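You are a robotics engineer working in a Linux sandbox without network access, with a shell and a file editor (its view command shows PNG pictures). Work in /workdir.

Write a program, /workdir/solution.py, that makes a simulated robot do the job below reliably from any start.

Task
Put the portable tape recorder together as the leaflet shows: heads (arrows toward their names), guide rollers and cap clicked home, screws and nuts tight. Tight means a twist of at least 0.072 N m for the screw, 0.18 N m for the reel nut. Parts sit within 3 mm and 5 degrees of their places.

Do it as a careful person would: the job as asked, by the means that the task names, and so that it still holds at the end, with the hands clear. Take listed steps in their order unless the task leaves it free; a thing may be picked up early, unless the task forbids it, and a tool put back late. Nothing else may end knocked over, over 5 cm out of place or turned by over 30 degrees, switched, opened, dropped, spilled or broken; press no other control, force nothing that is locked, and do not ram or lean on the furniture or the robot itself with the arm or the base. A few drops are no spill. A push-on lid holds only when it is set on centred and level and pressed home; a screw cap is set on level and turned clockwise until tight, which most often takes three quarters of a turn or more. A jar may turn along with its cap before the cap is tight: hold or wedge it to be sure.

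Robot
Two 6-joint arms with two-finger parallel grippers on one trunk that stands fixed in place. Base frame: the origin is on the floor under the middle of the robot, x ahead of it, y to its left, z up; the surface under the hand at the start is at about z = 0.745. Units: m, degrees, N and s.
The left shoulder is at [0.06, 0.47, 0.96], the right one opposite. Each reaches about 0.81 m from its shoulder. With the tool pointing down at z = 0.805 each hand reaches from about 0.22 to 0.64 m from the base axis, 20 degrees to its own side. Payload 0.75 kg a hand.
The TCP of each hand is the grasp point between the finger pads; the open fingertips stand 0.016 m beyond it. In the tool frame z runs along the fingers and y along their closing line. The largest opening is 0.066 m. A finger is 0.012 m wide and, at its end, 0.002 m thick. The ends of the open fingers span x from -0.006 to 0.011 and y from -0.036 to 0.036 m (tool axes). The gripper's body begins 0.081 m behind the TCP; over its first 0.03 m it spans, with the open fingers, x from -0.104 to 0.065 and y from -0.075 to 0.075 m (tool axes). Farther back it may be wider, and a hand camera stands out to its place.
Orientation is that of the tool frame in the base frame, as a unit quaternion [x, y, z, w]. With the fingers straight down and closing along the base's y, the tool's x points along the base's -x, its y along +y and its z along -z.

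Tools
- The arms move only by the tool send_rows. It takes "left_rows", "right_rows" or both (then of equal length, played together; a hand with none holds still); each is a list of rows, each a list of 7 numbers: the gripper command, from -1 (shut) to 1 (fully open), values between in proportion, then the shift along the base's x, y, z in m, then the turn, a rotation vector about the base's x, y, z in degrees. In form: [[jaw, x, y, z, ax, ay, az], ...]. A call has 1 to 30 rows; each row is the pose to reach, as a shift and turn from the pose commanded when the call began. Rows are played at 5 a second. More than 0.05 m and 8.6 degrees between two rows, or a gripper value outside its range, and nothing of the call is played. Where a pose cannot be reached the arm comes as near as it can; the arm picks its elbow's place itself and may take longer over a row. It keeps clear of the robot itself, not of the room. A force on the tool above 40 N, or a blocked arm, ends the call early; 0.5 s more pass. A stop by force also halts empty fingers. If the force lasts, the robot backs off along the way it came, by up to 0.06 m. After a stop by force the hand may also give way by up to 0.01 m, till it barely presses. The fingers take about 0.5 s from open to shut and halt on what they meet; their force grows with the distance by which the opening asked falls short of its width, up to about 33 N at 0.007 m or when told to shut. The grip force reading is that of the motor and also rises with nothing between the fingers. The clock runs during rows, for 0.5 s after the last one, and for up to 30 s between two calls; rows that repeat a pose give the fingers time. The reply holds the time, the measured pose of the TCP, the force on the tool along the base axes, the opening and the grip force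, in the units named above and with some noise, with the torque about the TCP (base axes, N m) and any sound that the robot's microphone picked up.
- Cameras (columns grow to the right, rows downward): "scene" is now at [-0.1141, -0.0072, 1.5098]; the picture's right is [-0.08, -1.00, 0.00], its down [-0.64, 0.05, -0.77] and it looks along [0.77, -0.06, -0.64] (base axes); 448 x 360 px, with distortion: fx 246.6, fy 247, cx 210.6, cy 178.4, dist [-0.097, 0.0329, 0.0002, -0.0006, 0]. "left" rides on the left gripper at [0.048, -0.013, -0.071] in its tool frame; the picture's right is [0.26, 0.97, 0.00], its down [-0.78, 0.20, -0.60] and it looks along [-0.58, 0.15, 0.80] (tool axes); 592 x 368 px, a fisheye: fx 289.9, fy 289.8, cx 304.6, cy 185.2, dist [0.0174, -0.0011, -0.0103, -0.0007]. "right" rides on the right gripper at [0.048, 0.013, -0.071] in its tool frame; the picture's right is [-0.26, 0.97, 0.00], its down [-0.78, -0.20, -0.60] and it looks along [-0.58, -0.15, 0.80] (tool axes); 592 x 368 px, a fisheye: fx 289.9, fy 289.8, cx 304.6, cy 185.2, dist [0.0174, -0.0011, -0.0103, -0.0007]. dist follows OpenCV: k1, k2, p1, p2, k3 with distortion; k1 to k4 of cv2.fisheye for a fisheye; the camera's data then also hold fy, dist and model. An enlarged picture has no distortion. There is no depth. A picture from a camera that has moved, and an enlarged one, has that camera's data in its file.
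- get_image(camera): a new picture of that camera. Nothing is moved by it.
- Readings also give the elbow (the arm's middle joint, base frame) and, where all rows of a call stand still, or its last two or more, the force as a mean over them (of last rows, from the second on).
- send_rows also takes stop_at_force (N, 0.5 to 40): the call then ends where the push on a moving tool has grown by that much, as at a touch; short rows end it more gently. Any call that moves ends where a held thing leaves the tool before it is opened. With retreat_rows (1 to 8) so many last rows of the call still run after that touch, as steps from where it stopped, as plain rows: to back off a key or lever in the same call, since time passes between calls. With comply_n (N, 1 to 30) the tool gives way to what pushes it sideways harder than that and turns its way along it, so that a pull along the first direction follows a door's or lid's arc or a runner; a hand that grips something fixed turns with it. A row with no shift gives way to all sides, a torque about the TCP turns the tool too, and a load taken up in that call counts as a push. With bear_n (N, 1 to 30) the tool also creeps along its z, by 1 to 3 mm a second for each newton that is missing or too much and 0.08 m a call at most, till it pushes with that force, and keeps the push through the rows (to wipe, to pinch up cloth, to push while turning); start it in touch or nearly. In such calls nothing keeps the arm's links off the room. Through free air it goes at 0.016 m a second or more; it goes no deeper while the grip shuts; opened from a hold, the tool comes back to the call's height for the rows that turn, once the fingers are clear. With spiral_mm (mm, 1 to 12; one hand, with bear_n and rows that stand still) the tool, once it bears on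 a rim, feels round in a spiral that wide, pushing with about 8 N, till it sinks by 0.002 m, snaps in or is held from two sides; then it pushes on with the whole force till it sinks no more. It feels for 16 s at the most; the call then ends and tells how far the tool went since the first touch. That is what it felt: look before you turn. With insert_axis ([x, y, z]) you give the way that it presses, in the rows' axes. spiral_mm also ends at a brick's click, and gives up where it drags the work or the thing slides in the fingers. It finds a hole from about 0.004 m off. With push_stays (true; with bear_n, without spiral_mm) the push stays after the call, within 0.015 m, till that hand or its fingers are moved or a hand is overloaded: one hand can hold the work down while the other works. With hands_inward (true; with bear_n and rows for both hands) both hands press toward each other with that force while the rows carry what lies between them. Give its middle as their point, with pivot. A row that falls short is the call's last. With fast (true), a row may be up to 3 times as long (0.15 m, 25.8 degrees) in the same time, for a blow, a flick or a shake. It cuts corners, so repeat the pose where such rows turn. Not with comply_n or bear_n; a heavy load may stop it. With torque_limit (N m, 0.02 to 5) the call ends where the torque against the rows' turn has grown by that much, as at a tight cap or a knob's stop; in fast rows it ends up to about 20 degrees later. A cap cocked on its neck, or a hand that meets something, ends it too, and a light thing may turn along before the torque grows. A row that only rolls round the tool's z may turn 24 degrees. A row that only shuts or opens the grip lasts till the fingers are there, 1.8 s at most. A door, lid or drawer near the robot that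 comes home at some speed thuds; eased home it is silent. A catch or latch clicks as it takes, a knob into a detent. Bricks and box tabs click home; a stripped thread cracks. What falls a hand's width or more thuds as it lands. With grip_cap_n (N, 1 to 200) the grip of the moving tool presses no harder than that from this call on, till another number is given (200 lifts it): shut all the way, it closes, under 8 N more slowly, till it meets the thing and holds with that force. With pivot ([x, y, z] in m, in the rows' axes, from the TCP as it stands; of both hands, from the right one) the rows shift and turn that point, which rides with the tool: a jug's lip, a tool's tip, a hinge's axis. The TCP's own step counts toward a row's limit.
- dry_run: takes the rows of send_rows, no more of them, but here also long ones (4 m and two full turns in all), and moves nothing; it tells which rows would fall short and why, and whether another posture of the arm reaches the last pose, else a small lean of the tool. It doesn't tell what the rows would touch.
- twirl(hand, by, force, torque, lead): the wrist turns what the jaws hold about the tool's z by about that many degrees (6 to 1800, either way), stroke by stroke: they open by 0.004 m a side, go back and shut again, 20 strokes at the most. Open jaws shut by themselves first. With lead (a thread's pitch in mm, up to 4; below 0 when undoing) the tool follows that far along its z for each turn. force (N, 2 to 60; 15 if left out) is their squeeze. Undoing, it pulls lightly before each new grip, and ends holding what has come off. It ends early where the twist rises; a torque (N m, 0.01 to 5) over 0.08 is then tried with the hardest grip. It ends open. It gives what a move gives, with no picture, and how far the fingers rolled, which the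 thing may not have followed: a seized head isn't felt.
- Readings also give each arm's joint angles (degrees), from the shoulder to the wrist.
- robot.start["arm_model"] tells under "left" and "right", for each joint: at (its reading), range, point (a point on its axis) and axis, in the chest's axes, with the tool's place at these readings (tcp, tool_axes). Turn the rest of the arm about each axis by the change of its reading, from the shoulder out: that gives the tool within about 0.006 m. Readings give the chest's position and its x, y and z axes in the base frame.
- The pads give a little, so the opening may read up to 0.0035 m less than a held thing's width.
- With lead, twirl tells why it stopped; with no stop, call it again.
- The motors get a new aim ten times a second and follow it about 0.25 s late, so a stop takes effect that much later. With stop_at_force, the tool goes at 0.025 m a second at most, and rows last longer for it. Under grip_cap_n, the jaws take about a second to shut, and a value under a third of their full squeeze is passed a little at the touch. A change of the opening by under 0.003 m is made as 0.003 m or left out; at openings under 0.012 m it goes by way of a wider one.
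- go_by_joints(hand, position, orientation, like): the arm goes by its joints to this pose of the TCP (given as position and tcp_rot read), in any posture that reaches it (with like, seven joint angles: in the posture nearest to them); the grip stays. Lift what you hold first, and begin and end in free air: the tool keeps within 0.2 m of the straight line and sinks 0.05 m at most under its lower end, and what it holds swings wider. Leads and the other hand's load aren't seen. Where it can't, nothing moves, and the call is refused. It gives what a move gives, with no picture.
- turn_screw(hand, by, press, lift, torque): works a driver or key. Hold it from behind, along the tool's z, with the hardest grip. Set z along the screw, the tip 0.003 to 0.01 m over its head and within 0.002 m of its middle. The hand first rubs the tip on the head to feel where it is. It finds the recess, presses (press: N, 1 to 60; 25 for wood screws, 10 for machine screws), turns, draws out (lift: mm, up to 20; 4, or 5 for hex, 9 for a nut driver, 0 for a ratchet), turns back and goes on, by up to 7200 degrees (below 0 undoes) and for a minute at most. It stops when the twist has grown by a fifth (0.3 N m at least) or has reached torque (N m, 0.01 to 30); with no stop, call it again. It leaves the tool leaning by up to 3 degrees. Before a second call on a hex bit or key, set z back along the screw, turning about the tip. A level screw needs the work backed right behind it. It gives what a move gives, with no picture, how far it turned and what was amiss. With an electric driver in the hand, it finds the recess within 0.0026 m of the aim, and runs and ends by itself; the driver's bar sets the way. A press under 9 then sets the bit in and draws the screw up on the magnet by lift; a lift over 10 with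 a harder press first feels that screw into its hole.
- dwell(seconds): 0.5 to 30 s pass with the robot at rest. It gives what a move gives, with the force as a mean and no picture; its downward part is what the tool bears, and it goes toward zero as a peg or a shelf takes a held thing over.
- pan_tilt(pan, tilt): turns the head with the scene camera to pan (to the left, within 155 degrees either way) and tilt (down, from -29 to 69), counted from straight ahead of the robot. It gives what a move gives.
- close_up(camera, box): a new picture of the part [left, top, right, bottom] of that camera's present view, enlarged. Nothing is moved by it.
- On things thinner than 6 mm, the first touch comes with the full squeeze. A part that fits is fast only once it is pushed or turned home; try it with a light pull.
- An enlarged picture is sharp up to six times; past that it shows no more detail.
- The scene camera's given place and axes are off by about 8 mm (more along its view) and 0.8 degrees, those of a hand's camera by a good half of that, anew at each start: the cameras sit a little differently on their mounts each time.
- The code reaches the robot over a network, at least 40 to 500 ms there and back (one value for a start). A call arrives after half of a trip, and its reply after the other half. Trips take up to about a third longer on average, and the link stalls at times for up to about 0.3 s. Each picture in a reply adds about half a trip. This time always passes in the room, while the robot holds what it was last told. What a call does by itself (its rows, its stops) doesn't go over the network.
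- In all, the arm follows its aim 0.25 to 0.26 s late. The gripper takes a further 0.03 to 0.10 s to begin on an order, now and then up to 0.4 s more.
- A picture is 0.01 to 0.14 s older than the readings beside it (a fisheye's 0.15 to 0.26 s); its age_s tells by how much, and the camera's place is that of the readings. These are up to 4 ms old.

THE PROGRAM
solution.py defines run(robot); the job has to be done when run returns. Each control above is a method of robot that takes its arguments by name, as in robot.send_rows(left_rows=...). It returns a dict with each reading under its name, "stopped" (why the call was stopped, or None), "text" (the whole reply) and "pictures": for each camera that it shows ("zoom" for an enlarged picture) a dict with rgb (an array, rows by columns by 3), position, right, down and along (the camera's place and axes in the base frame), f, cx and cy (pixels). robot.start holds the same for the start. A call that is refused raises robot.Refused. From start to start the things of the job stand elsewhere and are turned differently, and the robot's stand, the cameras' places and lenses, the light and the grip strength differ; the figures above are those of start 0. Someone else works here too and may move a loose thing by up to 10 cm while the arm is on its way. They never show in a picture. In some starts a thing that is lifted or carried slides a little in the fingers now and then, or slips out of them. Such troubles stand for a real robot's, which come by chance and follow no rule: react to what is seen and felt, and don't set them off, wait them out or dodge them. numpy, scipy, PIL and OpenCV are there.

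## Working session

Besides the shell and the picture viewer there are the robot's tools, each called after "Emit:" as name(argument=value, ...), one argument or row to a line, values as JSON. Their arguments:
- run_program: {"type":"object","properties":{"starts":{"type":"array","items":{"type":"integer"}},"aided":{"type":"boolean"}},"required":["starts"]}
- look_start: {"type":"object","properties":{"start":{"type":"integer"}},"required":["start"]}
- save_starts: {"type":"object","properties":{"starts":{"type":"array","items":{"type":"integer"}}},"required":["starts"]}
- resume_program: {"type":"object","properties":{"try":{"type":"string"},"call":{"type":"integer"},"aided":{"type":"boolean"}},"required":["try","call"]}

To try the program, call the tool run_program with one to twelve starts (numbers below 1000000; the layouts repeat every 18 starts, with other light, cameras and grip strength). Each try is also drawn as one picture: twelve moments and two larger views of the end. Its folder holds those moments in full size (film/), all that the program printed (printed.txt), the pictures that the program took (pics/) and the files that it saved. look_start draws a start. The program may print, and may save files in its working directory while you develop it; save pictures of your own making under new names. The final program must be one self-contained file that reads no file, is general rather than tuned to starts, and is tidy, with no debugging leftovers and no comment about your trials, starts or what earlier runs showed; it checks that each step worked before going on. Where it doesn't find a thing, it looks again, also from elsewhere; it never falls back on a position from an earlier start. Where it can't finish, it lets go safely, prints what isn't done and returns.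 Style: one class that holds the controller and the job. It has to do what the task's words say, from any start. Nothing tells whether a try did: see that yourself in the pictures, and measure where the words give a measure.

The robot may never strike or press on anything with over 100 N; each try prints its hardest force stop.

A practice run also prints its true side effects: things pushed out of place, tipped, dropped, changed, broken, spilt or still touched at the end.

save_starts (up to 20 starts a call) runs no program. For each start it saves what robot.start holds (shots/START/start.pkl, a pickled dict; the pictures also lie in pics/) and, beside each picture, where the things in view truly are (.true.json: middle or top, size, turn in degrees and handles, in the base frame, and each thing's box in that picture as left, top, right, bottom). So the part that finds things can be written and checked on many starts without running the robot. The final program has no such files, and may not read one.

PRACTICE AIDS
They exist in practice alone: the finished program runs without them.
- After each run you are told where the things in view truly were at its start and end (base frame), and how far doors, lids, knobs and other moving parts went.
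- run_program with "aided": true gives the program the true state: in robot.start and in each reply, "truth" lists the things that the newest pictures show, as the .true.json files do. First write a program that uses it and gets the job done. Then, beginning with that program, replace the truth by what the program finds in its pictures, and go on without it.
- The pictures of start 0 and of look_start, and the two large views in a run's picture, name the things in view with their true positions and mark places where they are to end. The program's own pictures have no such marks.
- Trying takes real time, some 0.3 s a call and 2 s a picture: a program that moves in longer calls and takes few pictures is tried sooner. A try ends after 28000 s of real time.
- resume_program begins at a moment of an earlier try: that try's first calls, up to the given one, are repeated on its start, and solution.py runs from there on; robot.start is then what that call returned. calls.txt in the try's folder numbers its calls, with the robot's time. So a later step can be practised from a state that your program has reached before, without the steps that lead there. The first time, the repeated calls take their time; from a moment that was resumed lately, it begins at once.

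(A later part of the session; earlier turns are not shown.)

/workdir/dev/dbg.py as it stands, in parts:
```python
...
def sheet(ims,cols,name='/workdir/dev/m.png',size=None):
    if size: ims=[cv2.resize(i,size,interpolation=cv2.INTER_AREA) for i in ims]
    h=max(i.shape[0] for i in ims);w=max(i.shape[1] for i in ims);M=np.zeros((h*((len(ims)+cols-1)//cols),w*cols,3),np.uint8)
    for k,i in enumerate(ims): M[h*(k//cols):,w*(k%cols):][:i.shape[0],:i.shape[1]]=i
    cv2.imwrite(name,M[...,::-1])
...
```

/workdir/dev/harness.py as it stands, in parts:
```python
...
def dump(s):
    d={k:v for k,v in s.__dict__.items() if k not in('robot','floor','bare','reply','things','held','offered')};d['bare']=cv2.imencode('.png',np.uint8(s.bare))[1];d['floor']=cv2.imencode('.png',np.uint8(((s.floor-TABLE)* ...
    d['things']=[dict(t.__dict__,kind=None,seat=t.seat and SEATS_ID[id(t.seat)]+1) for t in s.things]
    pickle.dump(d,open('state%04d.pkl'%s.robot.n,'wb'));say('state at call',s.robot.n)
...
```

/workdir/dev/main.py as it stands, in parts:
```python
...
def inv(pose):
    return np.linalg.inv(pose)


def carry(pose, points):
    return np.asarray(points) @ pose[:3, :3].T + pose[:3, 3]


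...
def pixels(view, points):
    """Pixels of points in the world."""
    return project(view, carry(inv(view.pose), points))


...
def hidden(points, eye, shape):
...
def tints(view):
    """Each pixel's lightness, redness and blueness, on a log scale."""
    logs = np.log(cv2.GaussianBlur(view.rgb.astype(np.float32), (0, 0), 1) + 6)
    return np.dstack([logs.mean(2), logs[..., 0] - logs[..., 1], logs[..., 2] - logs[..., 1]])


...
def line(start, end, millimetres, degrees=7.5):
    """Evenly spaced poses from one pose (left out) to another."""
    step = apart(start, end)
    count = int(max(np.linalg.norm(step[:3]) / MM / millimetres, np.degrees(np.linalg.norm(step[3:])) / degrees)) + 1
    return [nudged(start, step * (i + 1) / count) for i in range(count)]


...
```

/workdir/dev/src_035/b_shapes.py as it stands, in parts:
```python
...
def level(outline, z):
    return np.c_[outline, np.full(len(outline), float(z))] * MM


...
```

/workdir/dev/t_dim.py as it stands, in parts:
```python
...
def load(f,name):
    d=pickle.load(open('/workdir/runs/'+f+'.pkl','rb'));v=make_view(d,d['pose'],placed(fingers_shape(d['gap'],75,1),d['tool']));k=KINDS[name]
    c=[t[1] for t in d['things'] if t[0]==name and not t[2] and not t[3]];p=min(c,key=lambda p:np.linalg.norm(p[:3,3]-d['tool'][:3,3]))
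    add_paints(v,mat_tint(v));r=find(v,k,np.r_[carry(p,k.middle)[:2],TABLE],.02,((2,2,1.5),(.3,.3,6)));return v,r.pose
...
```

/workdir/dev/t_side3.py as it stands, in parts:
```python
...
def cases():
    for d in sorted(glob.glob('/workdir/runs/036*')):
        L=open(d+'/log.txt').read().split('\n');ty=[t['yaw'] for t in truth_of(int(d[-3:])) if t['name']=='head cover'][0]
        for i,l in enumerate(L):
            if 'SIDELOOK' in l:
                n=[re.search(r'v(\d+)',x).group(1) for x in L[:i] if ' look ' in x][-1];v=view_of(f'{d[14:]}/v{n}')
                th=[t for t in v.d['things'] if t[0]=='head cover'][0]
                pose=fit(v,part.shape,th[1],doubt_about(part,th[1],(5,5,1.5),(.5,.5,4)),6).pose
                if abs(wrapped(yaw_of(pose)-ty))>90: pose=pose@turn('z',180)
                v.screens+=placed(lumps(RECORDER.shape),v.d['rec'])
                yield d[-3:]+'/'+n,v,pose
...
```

```bash
cd /workdir/dev; cat src/c_vision.py
```

```text
# ---------------------------------------------------------------- fitting shapes to edges
# A view is a pinhole picture with the camera's pose, and with screens: shapes in the world that hide things from it.

def make_view(picture, pose, screens=()):
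    return SimpleNamespace(rgb=picture["rgb"], f=picture["f"], centre=np.array([picture["cx"], picture["cy"]]),
                           size=np.array(picture["rgb"].shape[1::-1]), pose=pose, screens=list(screens), maps={})


def camera_pose(picture):
    u, _, v = np.linalg.svd(np.array([picture["right"], picture["down"], picture["along"]], float).T)
    return frame(u @ v, picture["position"])


def project(view, points):
    """Pixels of points in the camera's frame."""
    return points[..., :2] / np.maximum(points[..., 2:], 1e-3) * view.f + view.centre


def pixels(view, points):
    """Pixels of points in the world."""
    return project(view, carry(inv(view.pose), points))


def ground(view, pixel, height):
    """Where the rays through pixels meet a level plane."""
    flat = (np.asarray(pixel, float) - view.centre) / view.f
    ray = np.concatenate([flat, np.ones_like(flat[..., :1])], -1) @ view.pose[:3, :3].T
    return view.pose[:3, 3] + ray * (height - view.pose[2, 3]) / np.minimum(ray[..., 2:], -1e-3)


def hidden(points, eye, shape):
    gone, rays = np.zeros(len(points), bool), points - eye
    length = np.linalg.norm(rays, axis=1)
    for body in lumps(shape):
        middle = body.points.mean(0)
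        miss = (middle - eye) @ (middle - eye) - (rays @ (middle - eye) / length) ** 2
        near = np.flatnonzero(~gone & (miss < ((body.points - middle) ** 2).sum(1).max()))
        if len(near):
            rate = rays[near] @ body.planes[:, :3].T
            share = -(body.planes[:, 3] + 1.5e-4 + body.planes[:, :3] @ eye) / np.where(abs(rate) < 1e-12, 1e-12, rate)
            gone[near] = np.where(rate < 0, share, 0).max(1) < np.where(rate >= 0, share, 1).min(1).clip(max=1)
    return gone


def outline(view, shape, pose, step=5, most=500):
    """Evenly spaced points on a shape's visible edges and their directions, in the shape's frame."""
    edges, local = np.vstack([each.edges for each in shape]), inv(view.pose) @ pose
    eye = inv(local)[:3, 3]
    first, second = (((eye - edges[:, :3]) * edges[:, i:i + 3]).sum(1) > 0 for i in (6, 9))
    edges = edges[np.where(edges[:, 12] > 0, first | second, first != second)]
    run = edges[:, 3:6] - edges[:, :3]
    cuts = np.ceil(np.linalg.norm(run, axis=1) / (4 * MM)).astype(int).clip(1)
    edge = np.repeat(np.arange(len(edges)), cuts)
    run = (run / cuts[:, None])[edge]
    start = edges[edge, :3] + run * (np.arange(len(edge)) - np.repeat(np.cumsum(cuts) - cuts, cuts))[:, None]
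    ends = carry(local, start), carry(local, start + run)
    a, b = (project(view, end) for end in ends)
    shown = (np.minimum(ends[0][:, 2], ends[1][:, 2]) > 0.015) & (abs(a + b - view.size) < view.size + 40).all(1)
    length = np.linalg.norm(b - a, axis=1) * shown
    total = np.cumsum(length)
    if length.sum() < step:
        return np.zeros((0, 3)), np.zeros((0, 3))
    step = max(step, total[-1] / most)
    marks = np.arange(step / 2, total[-1], step)
    at = np.searchsorted(total, marks)
    points = start[at] + run[at] * (1 - (total[at] - marks) / length[at])[:, None]
    seen = (abs(2 * project(view, carry(local, points)) - view.size) < view.size - 8).all(1)
    seen[seen] = ~hidden(points[seen], eye, shape)
    seen[seen] = ~hidden(carry(pose, points[seen]), view.pose[:3, 3], view.screens)
    return points[seen], unit(run[at][seen])


def tones(view):
    if "tones" not in view.maps:
        view.maps["tones"] = cv2.GaussianBlur(np.sqrt(view.rgb.astype(np.float32) + 6) * 12, (0, 0), 0.8)
    return view.maps["tones"]


def across(view, local, points, directions):
    """The pixels of edge points and the edges' normals in the picture."""
    spots = project(view, carry(local, points))
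    along = unit(project(view, carry(local, points + 1e-4 * directions)) - spots)
    return spots, np.c_[-along[:, 1], along[:, 0]]


def slopes(view, local, points, normals):
    """How far (px) each point moves along its normal for a step of the shape."""
    seen = carry(local, points)
    gain = np.c_[normals, -(normals * seen[:, :2]).sum(1) / seen[:, 2]] * (view.f / seen[:, 2:]) @ local[:3, :3]
    return np.c_[gain, np.cross(points, gain)]


def probe(view, spots, normals, reach):
    """The strongest edges along each normal: their offsets (px) and strengths (0 to 1)."""
    steps, along, profiles = np.arange(-reach - 2, reach + 3, dtype=np.float32), normals[:, ::-1] * (1, -1), []
    for aside in (-2, 0, 2):
        grid = ((spots + aside * along)[:, None] + steps[:, None] * normals[:, None]).astype(np.float32)
        profiles.append(cv2.remap(tones(view), grid, None, cv2.INTER_LINEAR, borderMode=cv2.BORDER_REPLICATE))
    mean = sum(profiles) / 3
    rise = np.sqrt(((mean[:, 2:] - mean[:, :-2]) ** 2).mean(2)) / 2
    skew = np.sqrt(((profiles[2] - profiles[0])[:, 2:-2] ** 2).mean(2)) / 4
    before, here, after = rise[:, :-2], rise[:, 1:-1], rise[:, 2:]
    offsets = steps[2:-2] + (0.5 * (before - after) / np.minimum(before - 2 * here + after, -1e-6)).clip(-1, 1)
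    strength = np.maximum(here - 1.5 * skew - 0.4, 0) * ((here > before) & (here >= after))
    best = np.argsort(-strength, 1)[:, :6]
    return np.take_along_axis(offsets, best, 1), np.take_along_axis(strength / (strength + 2), best, 1)


def rivals(spots, normals):
    """For each edge point, the nearest point of a parallel edge on either side: its index, its offset (px) along the
    normal, and whether its own normal runs the same way (1) or not (-1)."""
    along, alike = normals[:, ::-1] * (1, -1), normals @ normals.T
    ahead, aside = (axis @ spots.T - (axis * spots).sum(1)[:, None] for axis in (normals, along))
    abreast = (abs(aside) < 2.1) & (abs(alike) > 0.9) & ~np.eye(len(spots), dtype=bool)
    gaps = np.stack([np.where(abreast & (side * ahead > 0), ahead, side * 1e3) for side in (-1, 1)])
    index = abs(gaps).argmin(2)
    return index, np.take_along_axis(gaps, index[..., None], 2)[..., 0], np.sign(alike[np.arange(len(spots)), index])


def refine(view, shape, pose, prior, trust, reaches):
    """Pulls a shape's edges onto the picture's, each of which counts only for the nearest of them. The score is the share
    that the picture bears out; either edge of a bevel will do for both."""
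    for reach in reaches:
        points, directions = outline(view, shape, pose, 4)
        if len(points) < 8:
            return SimpleNamespace(pose=pose, score=0.0, information=np.zeros((6, 6)), points=0)
        local = inv(view.pose) @ pose
        spots, normals = across(view, local, points, directions)
        offsets, strength = probe(view, spots, normals, reach)
        gain, step, home = slopes(view, local, points, normals), np.zeros(6), apart(pose, prior)
        rows, (rival, gap, sense) = np.arange(len(points)), rivals(spots, normals)

        def claims():
            moves = gain @ step
            miss = offsets - moves[:, None]
            return miss, strength * (abs(miss) <= abs(offsets - (gap + sense * moves[rival])[..., None])).all(0)

        for blur in np.geomspace(reach * 0.6, max(reach * 0.15, 0.8), 7):
            miss, own = claims()
            likely = own * np.exp(-0.5 * (miss / blur) ** 2)
            best = likely.argmax(1)
            weight = likely[rows, best] / (likely[rows, best] + 0.15) / max(blur, 1.5) ** 2 / 2
            information = gain.T @ (gain * weight[:, None])
            step = step + np.linalg.solve(information + trust, gain.T @ (weight * miss[rows, best]) + trust @ (home - step))
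        pose = nudged(pose, step)
    miss, own = claims()
    support = (np.minimum(own / 0.4, 1) * np.exp(-0.5 * (miss / 1.3) ** 2)).max(1)
    bevel = (np.linalg.norm(np.cross(points[rival] - points, directions), axis=2) < 1.5 * MM) & (abs(gap) < 9)
    score = np.maximum(support, (support[rival] * bevel).max(0)).mean()
    return SimpleNamespace(pose=pose, score=score, information=information, points=len(points))


def edge_distances(view):
    """For eight directions, each half-size pixel's distance (px) from the nearest edge of that direction."""
    if "distances" not in view.maps:
        small = cv2.resize(tones(view), None, fx=0.5, fy=0.5, interpolation=cv2.INTER_AREA)
        gx, gy = cv2.Sobel(small, cv2.CV_32F, 1, 0), cv2.Sobel(small, cv2.CV_32F, 0, 1)
        channel = (gx * gx + gy * gy).argmax(2)[..., None]
        gx, gy = (np.take_along_axis(g, channel, 2)[..., 0] for g in (gx, gy))
        edges = cv2.Canny((gx * 4).astype(np.int16), (gy * 4).astype(np.int16), 45, 90, L2gradient=True) > 0
        sector = np.arctan2(gy, gx) * 8 / np.pi
        view.maps["distances"] = 2 * np.stack([
            cv2.distanceTransform(np.uint8(~edges | (abs(wrapped(sector - k, 8)) > 0.9)), cv2.DIST_L2, 3).clip(max=999)
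            for k in range(8)])
    return view.maps["distances"]


def seek(view, shape, pose, covariance, keep):
    """A few likely poses around a guess, by a random search that matches the directions of edges."""
    points, directions = outline(view, shape, pose, 4, 160)
    if len(points) < 8:
        return []
    local, distances, chance = inv(view.pose) @ pose, edge_distances(view), np.random.default_rng(0)
    spots, normals = across(view, local, points, directions)
    sector = np.round(np.arctan2(normals[:, 1], normals[:, 0]) * 8 / np.pi).astype(int) % 8
    root = np.linalg.cholesky(covariance + 1e-14 * np.eye(6))
    gain = np.vstack([slopes(view, local, points, np.tile(axis, (len(points), 1))) @ root for axis in np.eye(2)])
    sway, modes = np.linalg.eigh(gain.T @ gain / len(points))
    root, sway = root @ modes, np.sqrt(np.maximum(sway, 1e-9))

    def misfit(draws, cap):
        steps = draws @ root.T
        axes = local[:3, :3] @ Rotation.from_rotvec(steps[:, 3:]).as_matrix()
        moved = points.astype(np.float32) @ axes.transpose(0, 2, 1).astype(np.float32)
        cell = ((project(view, moved + carry(local, steps[:, None, :3])) + 0.5) / 2).astype(np.int32)
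        inside = cell.clip(0, (distances.shape[2] - 1, distances.shape[1] - 1))
        miss = np.minimum(distances[sector, inside[..., 1], inside[..., 0]] / cap, 1)
        return np.where((cell == inside).all(2), miss, 0.8).mean(1) + 0.004 * (draws ** 2).sum(1)

    cap = np.clip(sway.max() / 2, 3, max(0.3 * np.sqrt(spots.var(0).sum()), 4))
    draws = chance.standard_normal((1000 * keep, 6)) * np.where(sway > 0.7 * cap, 1.3, 0.4)
    for count in (24, 10, keep):
        best = []
        for draw in draws[np.argsort(misfit(draws, cap))[:400]]:
            if len(best) < count and all(np.linalg.norm((draw - other) * sway) > 0.7 * cap for other in best):
                best.append(draw)
        jog = chance.standard_normal((60 * len(best), 6)) * np.minimum(0.3 * cap / sway, 0.7)
        jog[::60] = 0
        draws, cap = np.repeat(best, 60, 0) + jog, max(0.6 * cap, 3)
    return [nudged(pose, root @ draw) for draw in best]


def fit(view, shape, guess, covariance, keep=4):
    """The pose of a shape near a guess whose uncertainty is given in the shape's own frame."""
    trust = np.linalg.inv(covariance + 1e-12 * np.eye(6))
    starts = [guess] + (seek(view, shape, guess, covariance, keep) if keep else [])
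    trials = [refine(view, shape, start, guess, trust, (9, 4)) for start in starts]
    steps = [apart(guess, trial.pose) for trial in trials]
    best = np.argmax([trial.score - 0.004 * step @ trust @ step for trial, step in zip(trials, steps)])
    return refine(view, shape, trials[best].pose, guess, trust, (4, 3))


def fit_either(view, shape, guess, likely, possible, keep=4):
    """Fits a shape within its likely uncertainty, unless it shows poorly there and clearly better within a wider one."""
    found = fit(view, shape, guess, likely, keep)
    other = fit(view, shape, guess, possible, 6) if found.score < 0.62 else found
    return other if other.score > max(found.score + 0.12, 0.5) else found


# ---------------------------------------------------------------- finding things by their colours

def sigmoid(x):
    return 0.5 + 0.5 * np.tanh(x / 2)


def opened(mask, size):
    """A mask without its parts that are narrower than so many pixels."""
    return cv2.morphologyEx(np.uint8(mask), cv2.MORPH_OPEN, np.ones((size, size), np.uint8)) > 0


def tints(view):
    """Each pixel's lightness, redness and blueness, on a log scale."""
    logs = np.log(cv2.GaussianBlur(view.rgb.astype(np.float32), (0, 0), 1) + 6)
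    return np.dstack([logs.mean(2), logs[..., 0] - logs[..., 1], logs[..., 2] - logs[..., 1]])


def mat_tint(view):
    """The tint of the green mat, which all other colours are measured against; None if too little of it shows."""
    tint = tints(view)[::4, ::4].reshape(-1, 3)
    green = (tint[:, 1] < -0.02) & (tint[:, 2] < 0.08) & (tint[:, 1] + tint[:, 2] < -0.15) & (tint[:, 0] > 3.7)
    return np.median(tint[green], 0) if green.mean() > 0.1 else None


def silhouette(view, shape, margin=0):
    """The pixels that a shape in the world covers."""
    mask = np.zeros(view.size[::-1], np.uint8)
    for body in lumps(shape):
        points = carry(inv(view.pose), body.points)
        if points[:, 2].max() > 0.01:
            points[:, 2] = points[:, 2].clip(0.01)
            cv2.fillConvexPoly(mask, cv2.convexHull(np.int32(project(view, points))), 1)
    return cv2.dilate(mask, np.ones((2 * margin + 1,) * 2, np.uint8)) > 0


def deep_shadows(tint):
    """The drift of the mat's tint in shadows that are wide and deep. They join the lit mat without a sharp edge."""
    small = cv2.resize(tint, None, fx=1 / 4, fy=1 / 4, interpolation=cv2.INTER_AREA)
    light, red, blue = np.moveaxis(small, 2, 0)
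    steps, cast = cv2.morphologyEx(cv2.medianBlur(small, 3), cv2.MORPH_GRADIENT, np.ones((3, 3), np.uint8)), np.hypot(red, blue)
    smooth = opened((steps < (0.45, 0.2, 0.25)).all(2) & (red + blue < 0.1) & (cast < 0.07 + 0.5 * np.maximum(-light, 0)), 3)
    labels = cv2.connectedComponents(np.uint8(smooth), connectivity=4)[1]
    mat = smooth & (np.bincount(labels.ravel(), (cast < 0.07).ravel()) > 0.4 * np.bincount(labels.ravel()))[labels]
    deep = np.uint8(opened(mat & (cast > 0.12) & (light < -0.5), 5))
    around = cv2.GaussianBlur(np.float32(cv2.dilate(deep, np.ones((21, 21), np.uint8))), (0, 0), 2)[..., None]
    field = cv2.GaussianBlur(np.dstack([small * mat[..., None], mat]).astype(np.float32), (0, 0), 3)
    return cv2.resize(around * field[..., :3] / (field[..., 3:] + 1e-3), tint.shape[1::-1])


def sharp_spots(light):
    """The pixels on and closely between sharp edges, which shadows do not have."""
    bend = abs(cv2.GaussianBlur(light, (0, 0), 0.6) - cv2.GaussianBlur(light, (0, 0), 2))
    return cv2.morphologyEx(np.uint8(bend > 0.022), cv2.MORPH_CLOSE, cv2.getStructuringElement(cv2.MORPH_ELLIPSE, (13, 13))) > 0


def add_paints(view, mat, ledge=None, slender=False):
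< truncated lines 278-281 >
...]) < 0.6))[..., None]
    small = cv2.GaussianBlur(cv2.resize(np.dstack([tint * near, near]), None, fx=1 / 8, fy=1 / 8, interpolation=cv2.INTER_AREA), (0, 0), 6)
    tint -= cv2.resize(small[..., :3] / (small[..., 3:] + 0.03), tuple(view.size))
    tint -= deep_shadows(tint)
    light, red, blue = np.moveaxis(tint, 2, 0)
    green = np.exp(-(np.hypot(red, blue) / 0.08) ** 2)
    bare = np.minimum(green, sigmoid((0.35 - light) / 0.08) * sigmoid((light + 1.1) / 0.1))
    if ledge is not None and ledge.any():
        away = (tint[ledge] - np.median(tint[ledge], 0)) / (0.2, 0.06, 0.06)
        bare[ledge] = green[ledge] = ~sharp_spots(light)[ledge] if slender else np.exp(-(away ** 2).sum(1))
    rough = sigmoid((cv2.GaussianBlur(abs(light - cv2.GaussianBlur(light, (0, 0), 2)), (0, 0), 1.5) - 0.05) / 0.01)
    grey = np.exp(-(np.hypot(red - 0.15, blue - 0.17) / 0.22) ** 4) * (1 - bare)
    dim, bright = sigmoid((-0.3 - light) / 0.12), sigmoid((light - 0.3) / 0.1)
    yellow = sigmoid((red - blue - 0.3) / 0.06) * sigmoid((-blue - 0.4 * red + 0.05) / 0.06)
    mirror = np.maximum(0.15 + 0.5 * (1 - bare), 0.7 * rough)
    glare = sigmoid((view.rgb[..., 1].astype(np.float32) - 225) / 8)
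    paints = {
        "ground": green, "gap": np.maximum(green, 0.5), "white": grey * (0.5 - 0.3 * dim + 0.5 * bright), "deck": grey * (1 - dim),
        "dark": np.maximum(grey * (0.45 + 0.55 * dim) * (1 - 0.7 * bright), 0.6 * dim * green),
        "steel": np.maximum(grey, mirror), "silver": np.maximum(grey * (1 - 0.5 * dim), mirror + 0.15 * green),
        "gold": np.maximum.reduce([yellow, 0.5 * grey * bright, 0.9 * glare]), "red": sigmoid((red - 0.45) / 0.07) * (1 - yellow),
        "blue": sigmoid((blue - red - 0.45) / 0.08), "slate": np.exp(-(np.hypot(red - 0.09, blue - 0.19) / 0.11) ** 4)}
    view.paints = {name: np.uint8(200 * paint) for name, paint in paints.items()}
    view.stuff = cv2.GaussianBlur(bare * (1 - 0.8 * rough), (0, 0), 1.2) < 0.45
    view.lit_mat, view.light, view.white = (green > 0.5) & (light > -0.6), np.float16(light), grey * bright > 0.5


def blank(view, mask):
    """Takes pixels that are accounted for out of the search."""
    view.stuff = cv2.morphologyEx(np.uint8(view.stuff & ~mask), cv2.MORPH_OPEN, cv2.getStructuringElement(cv2.MORPH_ELLIPSE, (5, 5))) > 0
    for name, paint in view.paints.items():
        paint[mask] = 140 if name == "ground" else 70


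def stencils(view, shape, pose, corner, zoom, size):
    """The masks of a shape's paints in a patch of the picture, and of the bare ground around it."""
    local, names, labels = inv(view.pose) @ pose, ["ground"], np.zeros((size, size), np.uint8)
    eye = inv(local)[:3, 3]
    bodies = sorted(lumps(shape), key=lambda body: -np.linalg.norm(body.points.mean(0) - eye))
    patches = [each for each in shape if each.facing is not None and each.facing @ (eye - each.points[0]) > 0]
    on_top = [body for body in bodies if patches and body.points[:, 2].min() >= patches[0].points[0, 2] - 1e-6]
    for each in bodies + patches + on_top:
        if each.paint:
            names += [each.paint] * (each.paint not in names)
            spots = np.int32((project(view, carry(local, each.points)) - corner) * zoom * 16)
            cv2.fillPoly(labels, [cv2.convexHull(spots) if each.facing is None else spots], names.index(each.paint), shift=4)
    masks = {name: labels == i for i, name in enumerate(names)}
    masks["ground"] &= cv2.dilate(labels, cv2.getStructuringElement(cv2.MORPH_ELLIPSE, (7, 7))) > 0
    weights = {name: mask.sum() ** 0.7 for name, mask in masks.items() if mask.any()}
    total = sum(weights.values())
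    return {name: np.float32(masks[name] * (weight / total / masks[name].sum())) for name, weight in weights.items()}


def match(view, thing, poses, reach):
    """Slides each of some poses with one middle over the level within reach (m): the best colour score and pose of each."""
    middle = carry(poses[0], thing.middle)
    depth = carry(inv(view.pose), middle)[2]
    zoom = min(18 * depth / (view.f * thing.radius) * max(1, thing.radius / 0.04) ** 0.5, 1)
    half = int(1.35 * thing.radius * view.f / depth * zoom) + 5
    slide = int(np.ceil(reach * view.f / depth * zoom))
    corner, side = pixels(view, middle) - half / zoom, 2 * (half + slide) + 1
    warp = np.c_[zoom * np.eye(2), slide - zoom * corner]
    spectra, found, size = {}, [], (fft.next_fast_len(side, True),) * 2
    for pose in poses:
        total = np.zeros((size[0], size[1] // 2 + 1), np.complex64)
        for name, stencil in stencils(view, thing.shape, pose, corner, zoom, 2 * half + 1).items():
            if name not in spectra:
                spectra[name] = fft.rfft2(np.float32(cv2.warpAffine(view.paints[name], warp, (side, side), borderValue=60)) / 200 + 1e-4, size)
            total += spectra[name] * fft.rfft2(stencil, size).conj()
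        _, best, _, at = cv2.minMaxLoc(fft.irfft2(total, size)[:2 * slide + 1, :2 * slide + 1].copy())
        there = ground(view, pixels(view, middle) + (np.array(at) - slide) / zoom, middle[2])
        found.append((best, frame(origin=there - middle) @ pose))
    return found


def find(view, thing, rests, place, reach, doubt, keep=0, expected=None):
    """The best account of a thing in one of some rests within reach of a place; doubt is in mm and degrees."""
    found, results = [], []
    for index, rest in enumerate(rests):
        round_view = thing.period < 90 and abs(rest[2, 2]) > 0.9
        yaws = [0] if round_view else np.arange(0, 360 if thing.period < 90 else thing.period, 15 if thing.radius < 0.07 else 6)
        odd = 0.05 * (index >= thing.usual if expected is None else expected[2, :3] @ rest[2, :3] < 0.97) * (thing.period > 90)
        odd += 0.05 * any(rest is perch for perch in thing.perches)
        found += [(score - odd, odd, pose) for score, pose in match(view, thing, frame(origin=place) @ turn("z", yaws) @ rest, reach)]
    found.sort(key=lambda each: -each[0])
    for score, odd, pose in found:
        if results and (score < max(found[0][0] - 0.15, 0.45) or len(results) > 13):
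            break
        if all(np.linalg.norm(apart(pose, other.pose)[3:]) > 0.2 for other in results):
            middle = frame(origin=carry(pose, thing.middle))
            result = fit(view, thing.shape, pose, seen_from(inv(pose) @ middle, spread(*doubt)), keep)
            result.colour = match(view, thing, [result.pose], 0)[0][0] - odd
            results.append(result)
    points = max(np.mean([result.points for result in results]), 1)
    return max(results, key=lambda result: result.colour + 0.8 * (result.score - 0.5) * (result.points / points if thing.radius > 0.05 else 1))


def candidates(view, thing, height, count):
    """Places on a level where a thing's main paint shows: so many that stand out, and each lone blob of a fit size."""
    main = max(lumps(thing.shape), key=lambda body: bool(body.paint) * np.ptp(body.points, axis=0).sum()).paint
    paint = np.float32(view.paints["deck" if thing is RECORDER else main] * view.stuff) / 200
    size = thing.scale * MM * view.f / np.linalg.norm(ground(view, view.size / 2, height) - view.pose[:3, 3])
    zoom = min(6 / size, 1)
    inside, around = (cv2.resize(each, None, fx=zoom, fy=zoom, interpolation=cv2.INTER_AREA) for each in (paint, np.float32(view.stuff)))
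    contrast = cv2.GaussianBlur(inside, (0, 0), 0.6 * size * zoom) - 0.8 * cv2.GaussianBlur(around, (0, 0), 1.5 * size * zoom)
    _, blobs, stats, middles = cv2.connectedComponentsWithStats(np.uint8(view.stuff))
    areas, painted = stats[:, cv2.CC_STAT_AREA], np.bincount(blobs.ravel(), paint.ravel())
    spots = list(middles[(areas > 0.5 * size ** 2) & (areas < 9 * size ** 2) & (painted > 0.2 * areas)])
    for _ in range(count):
        _, peak, _, at = cv2.minMaxLoc(contrast)
        cv2.circle(contrast, at, int(1.5 * size * zoom), 0, -1)
        if peak > 0.03 and all(np.linalg.norm(spot - np.array(at) / zoom) > 0.6 * size for spot in spots):
            spots.append((np.array(at) + 0.5) / zoom)
    return [np.r_[ground(view, spot, height + thing.rests[0][2, 3] + 5 * MM)[:2], height] for spot in spots]


def stitch(tiles, f=1200):
    """One picture from enlargements that a resting camera took."""
    corners = np.array([(np.array([(0, 0), tile["rgb"].shape[1::-1]]) - (tile["cx"], tile["cy"])) * f / tile["f"] for tile in tiles])
    low, size = corners[:, 0].min(0), np.ptp(corners, axis=(0, 1)).astype(int)
    total = np.zeros((size[1], size[0], 4), np.float32)
    for tile, corner in zip(tiles, corners[:, 0]):
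        weight = np.minimum.outer(*(np.minimum(np.arange(n), np.arange(n)[::-1]) for n in tile["rgb"].shape[:2]))
        weight = weight.clip(0.01, 20)[..., None]
        layer = np.dstack([tile["rgb"] * weight, weight]).astype(np.float32)
        total += cv2.warpAffine(layer, np.c_[np.eye(2) * f / tile["f"], corner - low], tuple(size))
    return dict(tiles[0], rgb=np.uint8(total[..., :3] / total[..., 3:].clip(1e-6)), f=f, cx=-low[0], cy=-low[1])


def table_mask(view):
    """The pixels of the table top, with what lies on it. Things may cut off small patches of its mat from the rest."""
    bare = np.uint8(opened(view.lit_mat, 9))
    _, labels, stats, middles = cv2.connectedComponentsWithStats(bare)
    shares = stats[1:, cv2.CC_STAT_AREA] / stats[1:, cv2.CC_STAT_AREA].max()
    corner = ground(view, cv2.findNonZero(np.uint8(np.isin(labels, 1 + np.flatnonzero(shares > 0.1))))[::20, 0], TABLE).min(0)
    within = (ground(view, middles[1:], TABLE) > corner)[:, :2].all(1)
    large = cv2.findNonZero(np.uint8(np.isin(labels, 1 + np.flatnonzero(within & (shares > 0.004)))))[:, 0]
    spots = np.int32(np.vstack([large, pixels(view, corner + (6 * MM, 0, 0))]))
    hull = cv2.fillConvexPoly(np.zeros_like(bare), cv2.convexHull(spots), 1)
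    return cv2.erode(hull, np.ones((7, 7), np.uint8)) > 0


def overhead(view, mask):
    """A mask of pixels on the table's level as a mask of the cells of a relief."""
    square = np.float32([(200, 500), (600, 500), (600, 1000), (200, 1000)])
    spots = pixels(view, np.c_[square * MM + MAP_CORNER, np.full(4, TABLE)])
    return cv2.warpPerspective(np.uint8(mask), cv2.getPerspectiveTransform(np.float32(spots), square[:, ::-1].copy()), MAP_SIZE[::-1]) > 0


def floor_of(view, table):
    """The relief of what is left in a view when all known things are blanked, and the mask of its bare cells."""
    floor = np.full(MAP_SIZE, TABLE, np.float32)
    for mask, least, height in ((view.light > -0.25, 7, 0.02), (view.white, 35, 0.2)):
        floor[opened(overhead(view, view.stuff & mask), least)] = TABLE + height
    mat = overhead(view, table)
    beside = cv2.distanceTransform(np.uint8(~mat), cv2.DIST_L2, 3) * (np.arange(MAP_SIZE[1]) < mat.any(0).argmax() + 20)
    for distance, height in SIDE_TABLE:
        floor[beside > distance] = height
    trunk = floor[:int((TRUNK_FRONT - MAP_CORNER[0]) / MM)]
    np.maximum(trunk, TRUNK_TOP, out=trunk)
    return floor, mat & (floor < TABLE + MM)


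def closed_side(view, pose):
    """How strongly a view tells that the cover lies as its pose says (above 0) or the other way round (below 0).
    Its closed side darkens downward; its open side is darker, and darkest at the top."""
    eye = carry(inv(pose), view.pose[:3, 3])
    side = np.c_[np.linspace(-55, 55, 40), np.full(40, 16.5 * np.sign(eye[1]))]
    points = carry(pose, np.vstack([level(side, z) for z in (27, 22, 10, 5)]))
    spots = pixels(view, points)
    shown = (~hidden(points, view.pose[:3, 3], view.screens) & (abs(2 * spots - view.size) < view.size).all(1)).reshape(4, -1).all(0)
    if shown.sum() < 12 or abs(eye[1]) - 16.5 * MM < 0.15 * eye[2]:
        return 0
    light = cv2.remap(np.float32(view.light), np.float32(spots).reshape(4, -1, 2), None, cv2.INTER_LINEAR)
    upper, lower = np.median(light[:2, shown]), np.median(light[2:, shown])
    return np.sign(eye[1]) * (upper - lower + 0.15 * upper + 0.15)


def wrong_shade(view, name, pose):
    """How surely (0 to 1) a head is too light to be the black one, or too dark to be the silver one."""
    sense = {"erase head": 1, "record head": -1}.get(name)
    body = silhouette(view, placed(THINGS[name].shape[:1], pose))
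    return sigmoid(sense * (np.percentile(np.float32(view.light[body]), 25) + 0.68) / 0.12) if sense and body.any() else 0


def find_recorder(view):
    places = candidates(view, RECORDER, TABLE, 3)
    found = [find(view, RECORDER, RECORDER.rests, place, 0.12, (8, 2), 4) for place in places]
    return max(found, key=lambda result: result.colour + result.score, default=None)


def find_things(view, wanted, height, refuted=()):
    """The likeliest poses for a list of kinds' names. Large things and clear cases are settled first, and blanked."""
    things, missing, taken, tried = THINGS, list(wanted), [], {}
    large = sorted((name for name in things if things[name].radius > 0.025), key=lambda name: -things[name].radius)
    small = sorted(set(things) - set(large), key=lambda name: (things[name].period, name))
    rounds = [([name], 1.25) for name in large] + [(large, 0.95)] + [([name], 1.27) for name in small] + [(small, 1.1), (small, 0.85)]
    for names, least in rounds:
        options, thorough = [], least < 1
        _, blobs, stats, _ = cv2.connectedComponentsWithStats(np.uint8(view.stuff))
        for name in (name for name in names if name in missing):
            thing = things[name]
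            for place in candidates(view, thing, height, missing.count(name) + 3 * thorough):
                key = (name, thorough, *(place / 0.003).round())
                if key not in tried:
                    rests = thing.rests + thing.perches if thorough else thing.rests[:thing.usual]
                    tried[key] = find(view, thing, rests, place, 0.8 * thing.radius, ((2, 2, 1), (0.4, 0.4, 6)))
                result = tried[key]
                mask = silhouette(view, placed(lumps(thing.shape), result.pose), 3)
                labels, counts = np.unique(blobs[mask & view.stuff], return_counts=True)
                share = counts.sum() / max(stats[labels, cv2.CC_STAT_AREA].sum(), 1)
                doubted = sum(other == name and np.linalg.norm(spot - result.pose[:3, 3]) < thing.radius for other, spot in refuted)
                result.merit = result.colour + 0.4 * result.score + 0.3 * share - 0.15 * doubted
                result.merit -= 0.3 * wrong_shade(view, name, result.pose)
                options += [(name, result, mask)] * int(result.merit > least)
        for name, result, mask in sorted(options, key=lambda option: -option[1].merit):
            if name in missing and view.stuff[mask].mean() > 0.3:
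                missing.remove(name)
                taken.append((name, result))
                view.stuff &= ~silhouette(view, placed(lumps(things[name].shape), result.pose), 11 if name in large else 5)
                blank(view, mask)
    return taken
```

```bash
cd /workdir/dev; sed -i "s/if ' look ' in x/if '-> v' in x/" t_side3.py; cat x_side.py; timeout 500 python3 t_side3.py; cat dbg.py; cat t_edge.py; cat t_surv.py
```

```text
from harness import *
def job(s):
    LIMIT.update(time=230);s.reply=s.robot.pan_tilt(pan=0,tilt=48);s.recover()
    thing=next(t for t in s.things if t.name=='head cover');mid=carry(thing.pose,thing.kind.middle)
    for heading in sorted(yaw_of(thing.pose)+np.array([90,-90]),key=lambda h:abs(wrapped(h))):
        for hand in HANDS:
            for lean in (15,):
                try:
                    s.hover(hand,mid,heading-bearing(hand,mid),lean,(110,150))
                    v=s.look(hand,(110,0,500,368));ok=s.sight_resting(v,thing)
                    say('SIDELOOK',hand,round(heading),ok,'eye',carry(inv(thing.pose),v.pose[:3,3])*1e3);main.closed_side(v,thing.pose)
                except Mishap as e: say('NOPE',hand,round(heading),e)
run=guarded(job)
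import sys,pickle,time,glob,json; sys.path.insert(0,'/workdir/dev')
from main import *
import main
np.set_printoptions(precision=2,suppress=True,linewidth=200)
def sheet(ims,cols,name='/workdir/dev/m.png',size=None):
    if size: ims=[cv2.resize(i,size,interpolation=cv2.INTER_AREA) for i in ims]
    h=max(i.shape[0] for i in ims);w=max(i.shape[1] for i in ims);M=np.zeros((h*((len(ims)+cols-1)//cols),w*cols,3),np.uint8)
    for k,i in enumerate(ims): M[h*(k//cols):,w*(k%cols):][:i.shape[0],:i.shape[1]]=i
    cv2.imwrite(name,M[...,::-1])
def draw(view,shape,pose,im=None,col=(255,0,0),r=12):
    im=(np.sqrt(view.rgb/255)*255).astype(np.uint8) if im is None else im
    p,_=outline(view,shape,pose,4,2000)
    for u in pixels(view,carry(pose,p)): cv2.circle(im,tuple(np.round(u*16).astype(int).tolist()),r,col,-1,cv2.LINE_AA,4)
    return im
def truth_of(s):
    th={}
    for f in glob.glob(f'/workdir/shots/{s%18}/pics/*.true.json'):
        d=json.load(open(f));d=d if isinstance(d,list) else d.get('things',d)
        for t in d: th[(t['name'],tuple(t['centre']))]=t
    return list(th.values())
def view_of(path):
    d=pickle.load(open('/workdir/runs/'+path+'.pkl','rb'))
    if 'jpg' in d: d['rgb']=np.ascontiguousarray(cv2.imdecode(d['jpg'],1)[...,::-1])
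    v=make_view(d,d['pose'],placed(fingers_shape(d['gap'],75,1),d['tool']) if 'tool' in d else ());v.d=d;return v
def mmdeg(s): return (np.array(s)*[1e3,1e3,1e3,57.3,57.3,57.3]).round(1)
from dbg import *
ims=[]
for p in sys.argv[1:]:
    v=view_of(p);add_paints(v,mat_tint(v),None,False);t=table_mask(v)
    im=(np.sqrt(v.rgb/255)*255).astype(np.uint8);a=im.copy()
    cv2.drawContours(a,cv2.findContours(np.uint8(t),0,1)[0],-1,(255,0,0),1)
    b=np.uint8(np.dstack([v.stuff*255,v.lit_mat*128,t*128]))
    l=np.uint8(np.dstack([(v.light.astype(np.float32)+2).clip(0,3)*85]*3))
    ims+=[x[100:680,1300:1760] for x in (a,b,l)]
    tt=tints(v)-mat_tint(v)
    print(p,tt[300,1440:1540:8].round(2).tolist(),tt[500,1540:1630:8].round(2).tolist())
sheet(ims,3)
from dbg import *
def head_view(tag):
    d=pickle.load(open(f'/tmp/hv/{tag}.pkl','rb'));v=make_view(d,d['pose']);add_paints(v,mat_tint(v));v.table=table_mask(v);blank(v,~v.table)
    blank(v,silhouette(v,placed(lumps(RECORDER.shape),d['R']),3));v.R=d['R'];v.s=d['s'];return v
TAGS=sorted(f[8:-4] for f in glob.glob('/tmp/hv/[abc]*.pkl'))
if __name__=='__main__':
  k,n=map(int,sys.argv[1:3])
  for tag in (sys.argv[3:] or TAGS)[k::n]:
    v=head_view(tag);T=truth_of(v.s);t0=time.process_time();found=find_things(v,[x.name for x in SEATS]+list(CLUTTER),TABLE);out=[]
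    for n,f in found:
        k=THINGS[n];c=carry(f.pose,k.middle);t=min([t for t in T if t['name']==n],key=lambda t:np.linalg.norm(c[:2]-t['centre'][:2]),default=None)
        e=np.linalg.norm(c[:2]-t['centre'][:2])*1e3 if t else 0
        if e>7 and n in KINDS and (sum(x['name']==n for x in T)==sum(x.name==n for x in SEATS)) or f.merit<1.12: out.append(f'{n}:{f.merit:.2f}/{e:.0f}')
        if n=='head cover' and t and abs(wrapped(yaw_of(f.pose)-t['yaw']))>20: out.append('COVER REVERSED')
    print(tag,len(found),'%.0fs'%(time.process_time()-t0),*out,flush=True)
    pickle.dump(dict(found=[(n,f.pose,f.merit) for n,f in found]),open(f'/tmp/hv/r_{tag}.pkl','wb'))
```

View /workdir/dev/m.png

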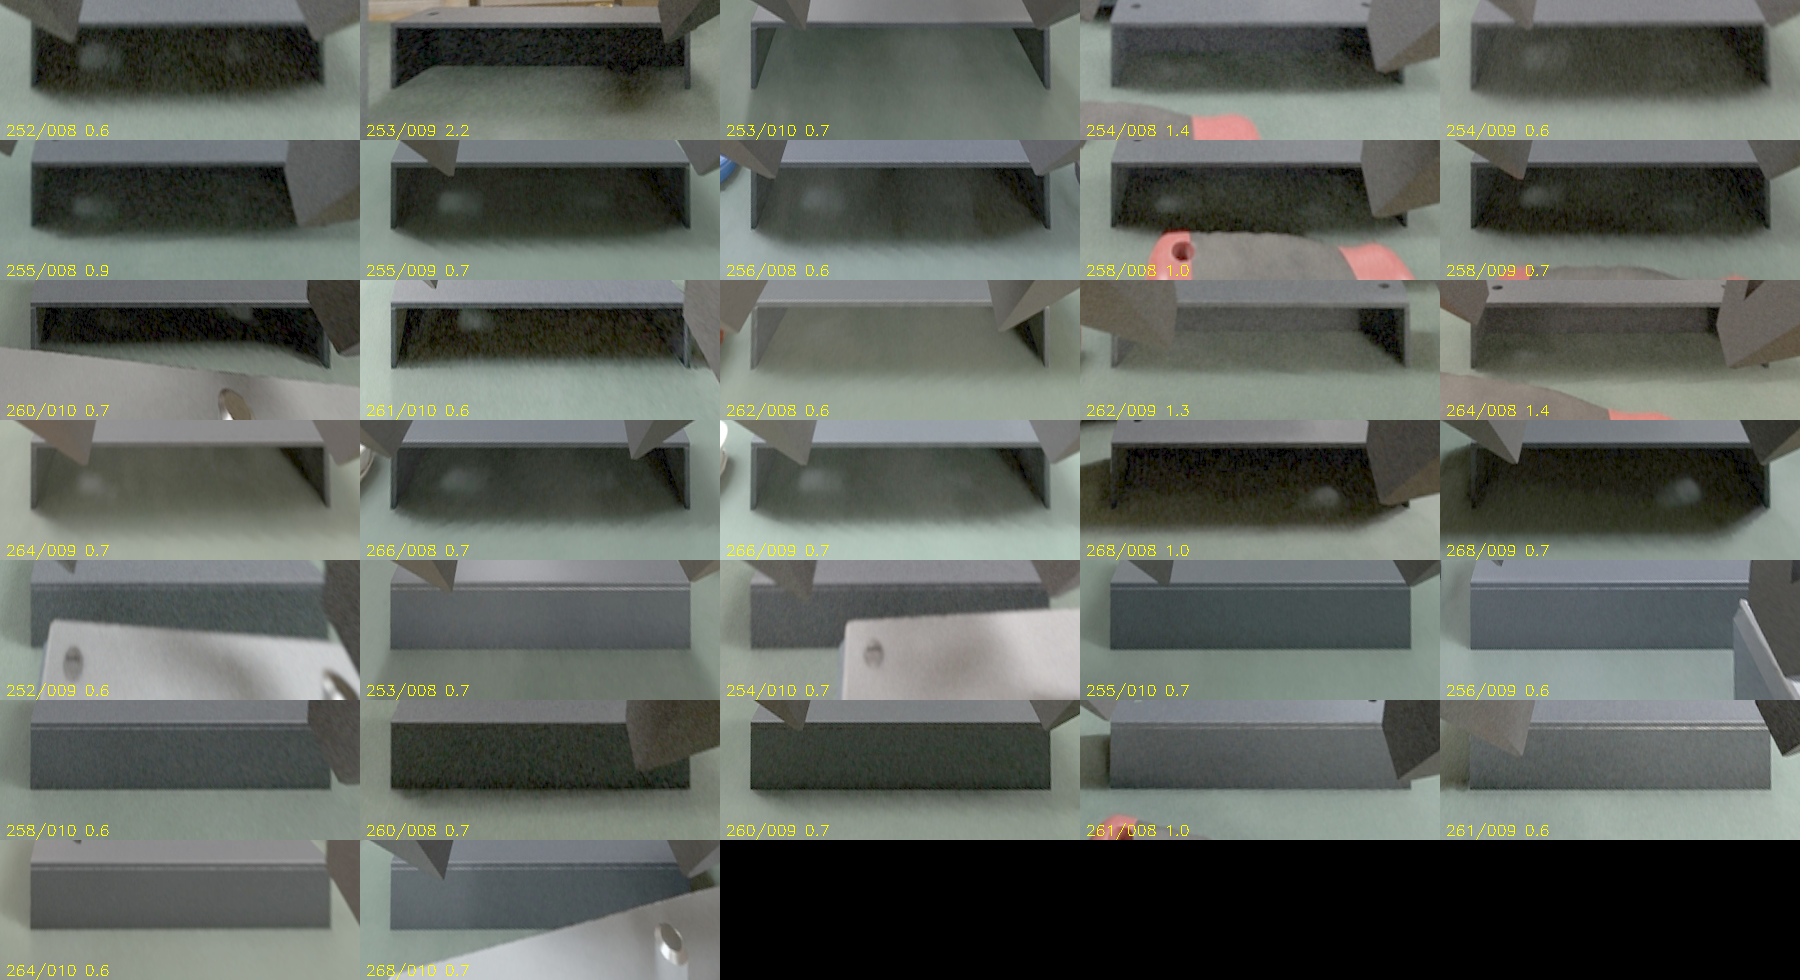

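```bash
cd /workdir/dev; grep -n "head cover" -B2 -A8 src/b_shapes.py | head -60; grep -n "COVER" src/b_shapes.py | head; cat > t_side4.py <<'E'
from t_side3 import *
C=list(cases());pickle.dump(C,open('/tmp/side_cases.pkl','wb'))
E
python3 t_side4.py
cat > t_side5.py <<'E'
from dbg import *
C=pickle.load(open('/tmp/side_cases.pkl','rb'))
rows=[]
for tag,v,pose in C:
    eye=carry(inv(pose),v.pose[:3,3]);zs=np.arange(38,-8,-.5)
    side=np.c_[np.linspace(-62,62,60),np.full(60,16.5*np.sign(eye[1]))]
    P=carry(pose,np.vstack([level(side,z) for z in zs]));px=pixels(v,P)
    shown=(~hidden(P,v.pose[:3,3],v.screens)&(abs(2*px-v.size)<v.size).all(1)).reshape(len(zs),-1)
    T=cv2.remap(tints(v),np.float32(px).reshape(len(zs),-1,2),None,1);T[~shown]=np.nan
    rows.append((eye[1]>0,tag,np.nanmedian(T[...,0],1)))
im=np.full((6*160,6*300,3),255,np.uint8)
for k,(c,tag,p) in enumerate(sorted(rows,key=lambda r:r[0])):
    o=np.array([k%6*300,k//6*160]);p=p-np.nanmedian(p[20:60])
    for z in (33.5,30,0): x=int((38-z)*6);cv2.line(im,tuple((o+(x,0)).tolist()),tuple((o+(x,150)).tolist()),(200,200,200),1)
    ok=np.isfinite(p);cv2.polylines(im,[np.int32(o+np.c_[np.arange(len(p))*3,120-p*80][ok])],False,(255,0,0) if c else (0,0,255),1);cv2.putText(im,tag,tuple((o+(100,20)).tolist()),0,.5,(0,0,0),1)
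sheet([im],1)
E
python3 t_side5.py 2>/dev/null
```

```text
235-    "record head": kind(head_shape("silver"), **HEAD),
236-    "playback head": kind(head_shape("gold"), **HEAD),
237:    "head cover": kind(cover_shape(), 33, 32, period=360, scale=35),
238-    "screw": kind(screw_shape(), 9, 17.5, 4.2, rests=((81, 0),), perches=(INVERTED,), scale=7),
239-    "capstan sleeve": kind(lathe(barrel(7, 0, 20) + bore(3.3, 20)) + core(7, 0.5, 19.1, "gold")
240-                           + mark(disc(3.3), 19.2, "dark"), 14, 14, perches=(LYING,)),
241-    "pinch roller": kind(pinch_roller_shape(), 28, 11, 4, perches=(LYING,)),
242-    "roller cap": kind(lathe(barrel(9, 0, 12) + [(0, 12)]) + core(9, 0.5, 11.3, "blue"), 18, 8, perches=(LYING, INVERTED)),
243-    "guide roller": kind(guide_shape(), 25, 14, 7, perches=(LYING,)),
244-    "reel table": kind(lathe(barrel(27, 0, 14) + bore(4.3, 14)) + core(27, 0.5, 13.1, "dark"), 54, 9, 7),
245-    "empty reel": kind(reel_shape(), 8.5, 9, 7, period=120, sides=(-30, -50, -10), offset=59.25),
--
270-LEAFLET = [
271-    [seat(name, x, -60, 8, 8, 6.5, "click") for name, x in (("erase head", -52), ("record head", -18), ("playback head", 16))],
272:    [seat("head cover", -18, -60, 0, 31)],
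273:    [seat("screw", x, -60, 19, 36.5, 5, "screw", 0.8, "head cover") for x in (-82, 46)],
274-    [seat("capstan sleeve", 85, -57, 0, 22), seat("pinch roller", 85, -81, 0, 24), seat("roller cap", 85, -81, 16, 24, 4, "click")],
275-    [seat("guide roller", x, -50, 0, 17.3, 5, "click") for x in (-126, 126)],
276-    [seat("reel table", x, 42, 0, 36.5) for x in (-72, 72)],
277-    [seat("empty reel", x, 42, 14, 36.5) for x in (-72, 72)],
278-    [seat("reel nut", x, 42, 25, 36.5, 5.5, "screw", 1) for x in (-72, 72)],
279-]
280-SEATS = [each for step in LEAFLET for each in step]
281-
259:COVER_TOP = lump(np.vstack([level(oblong(-74, 74, -15.5, 15.5), z) for z in (33, 34)]))
```

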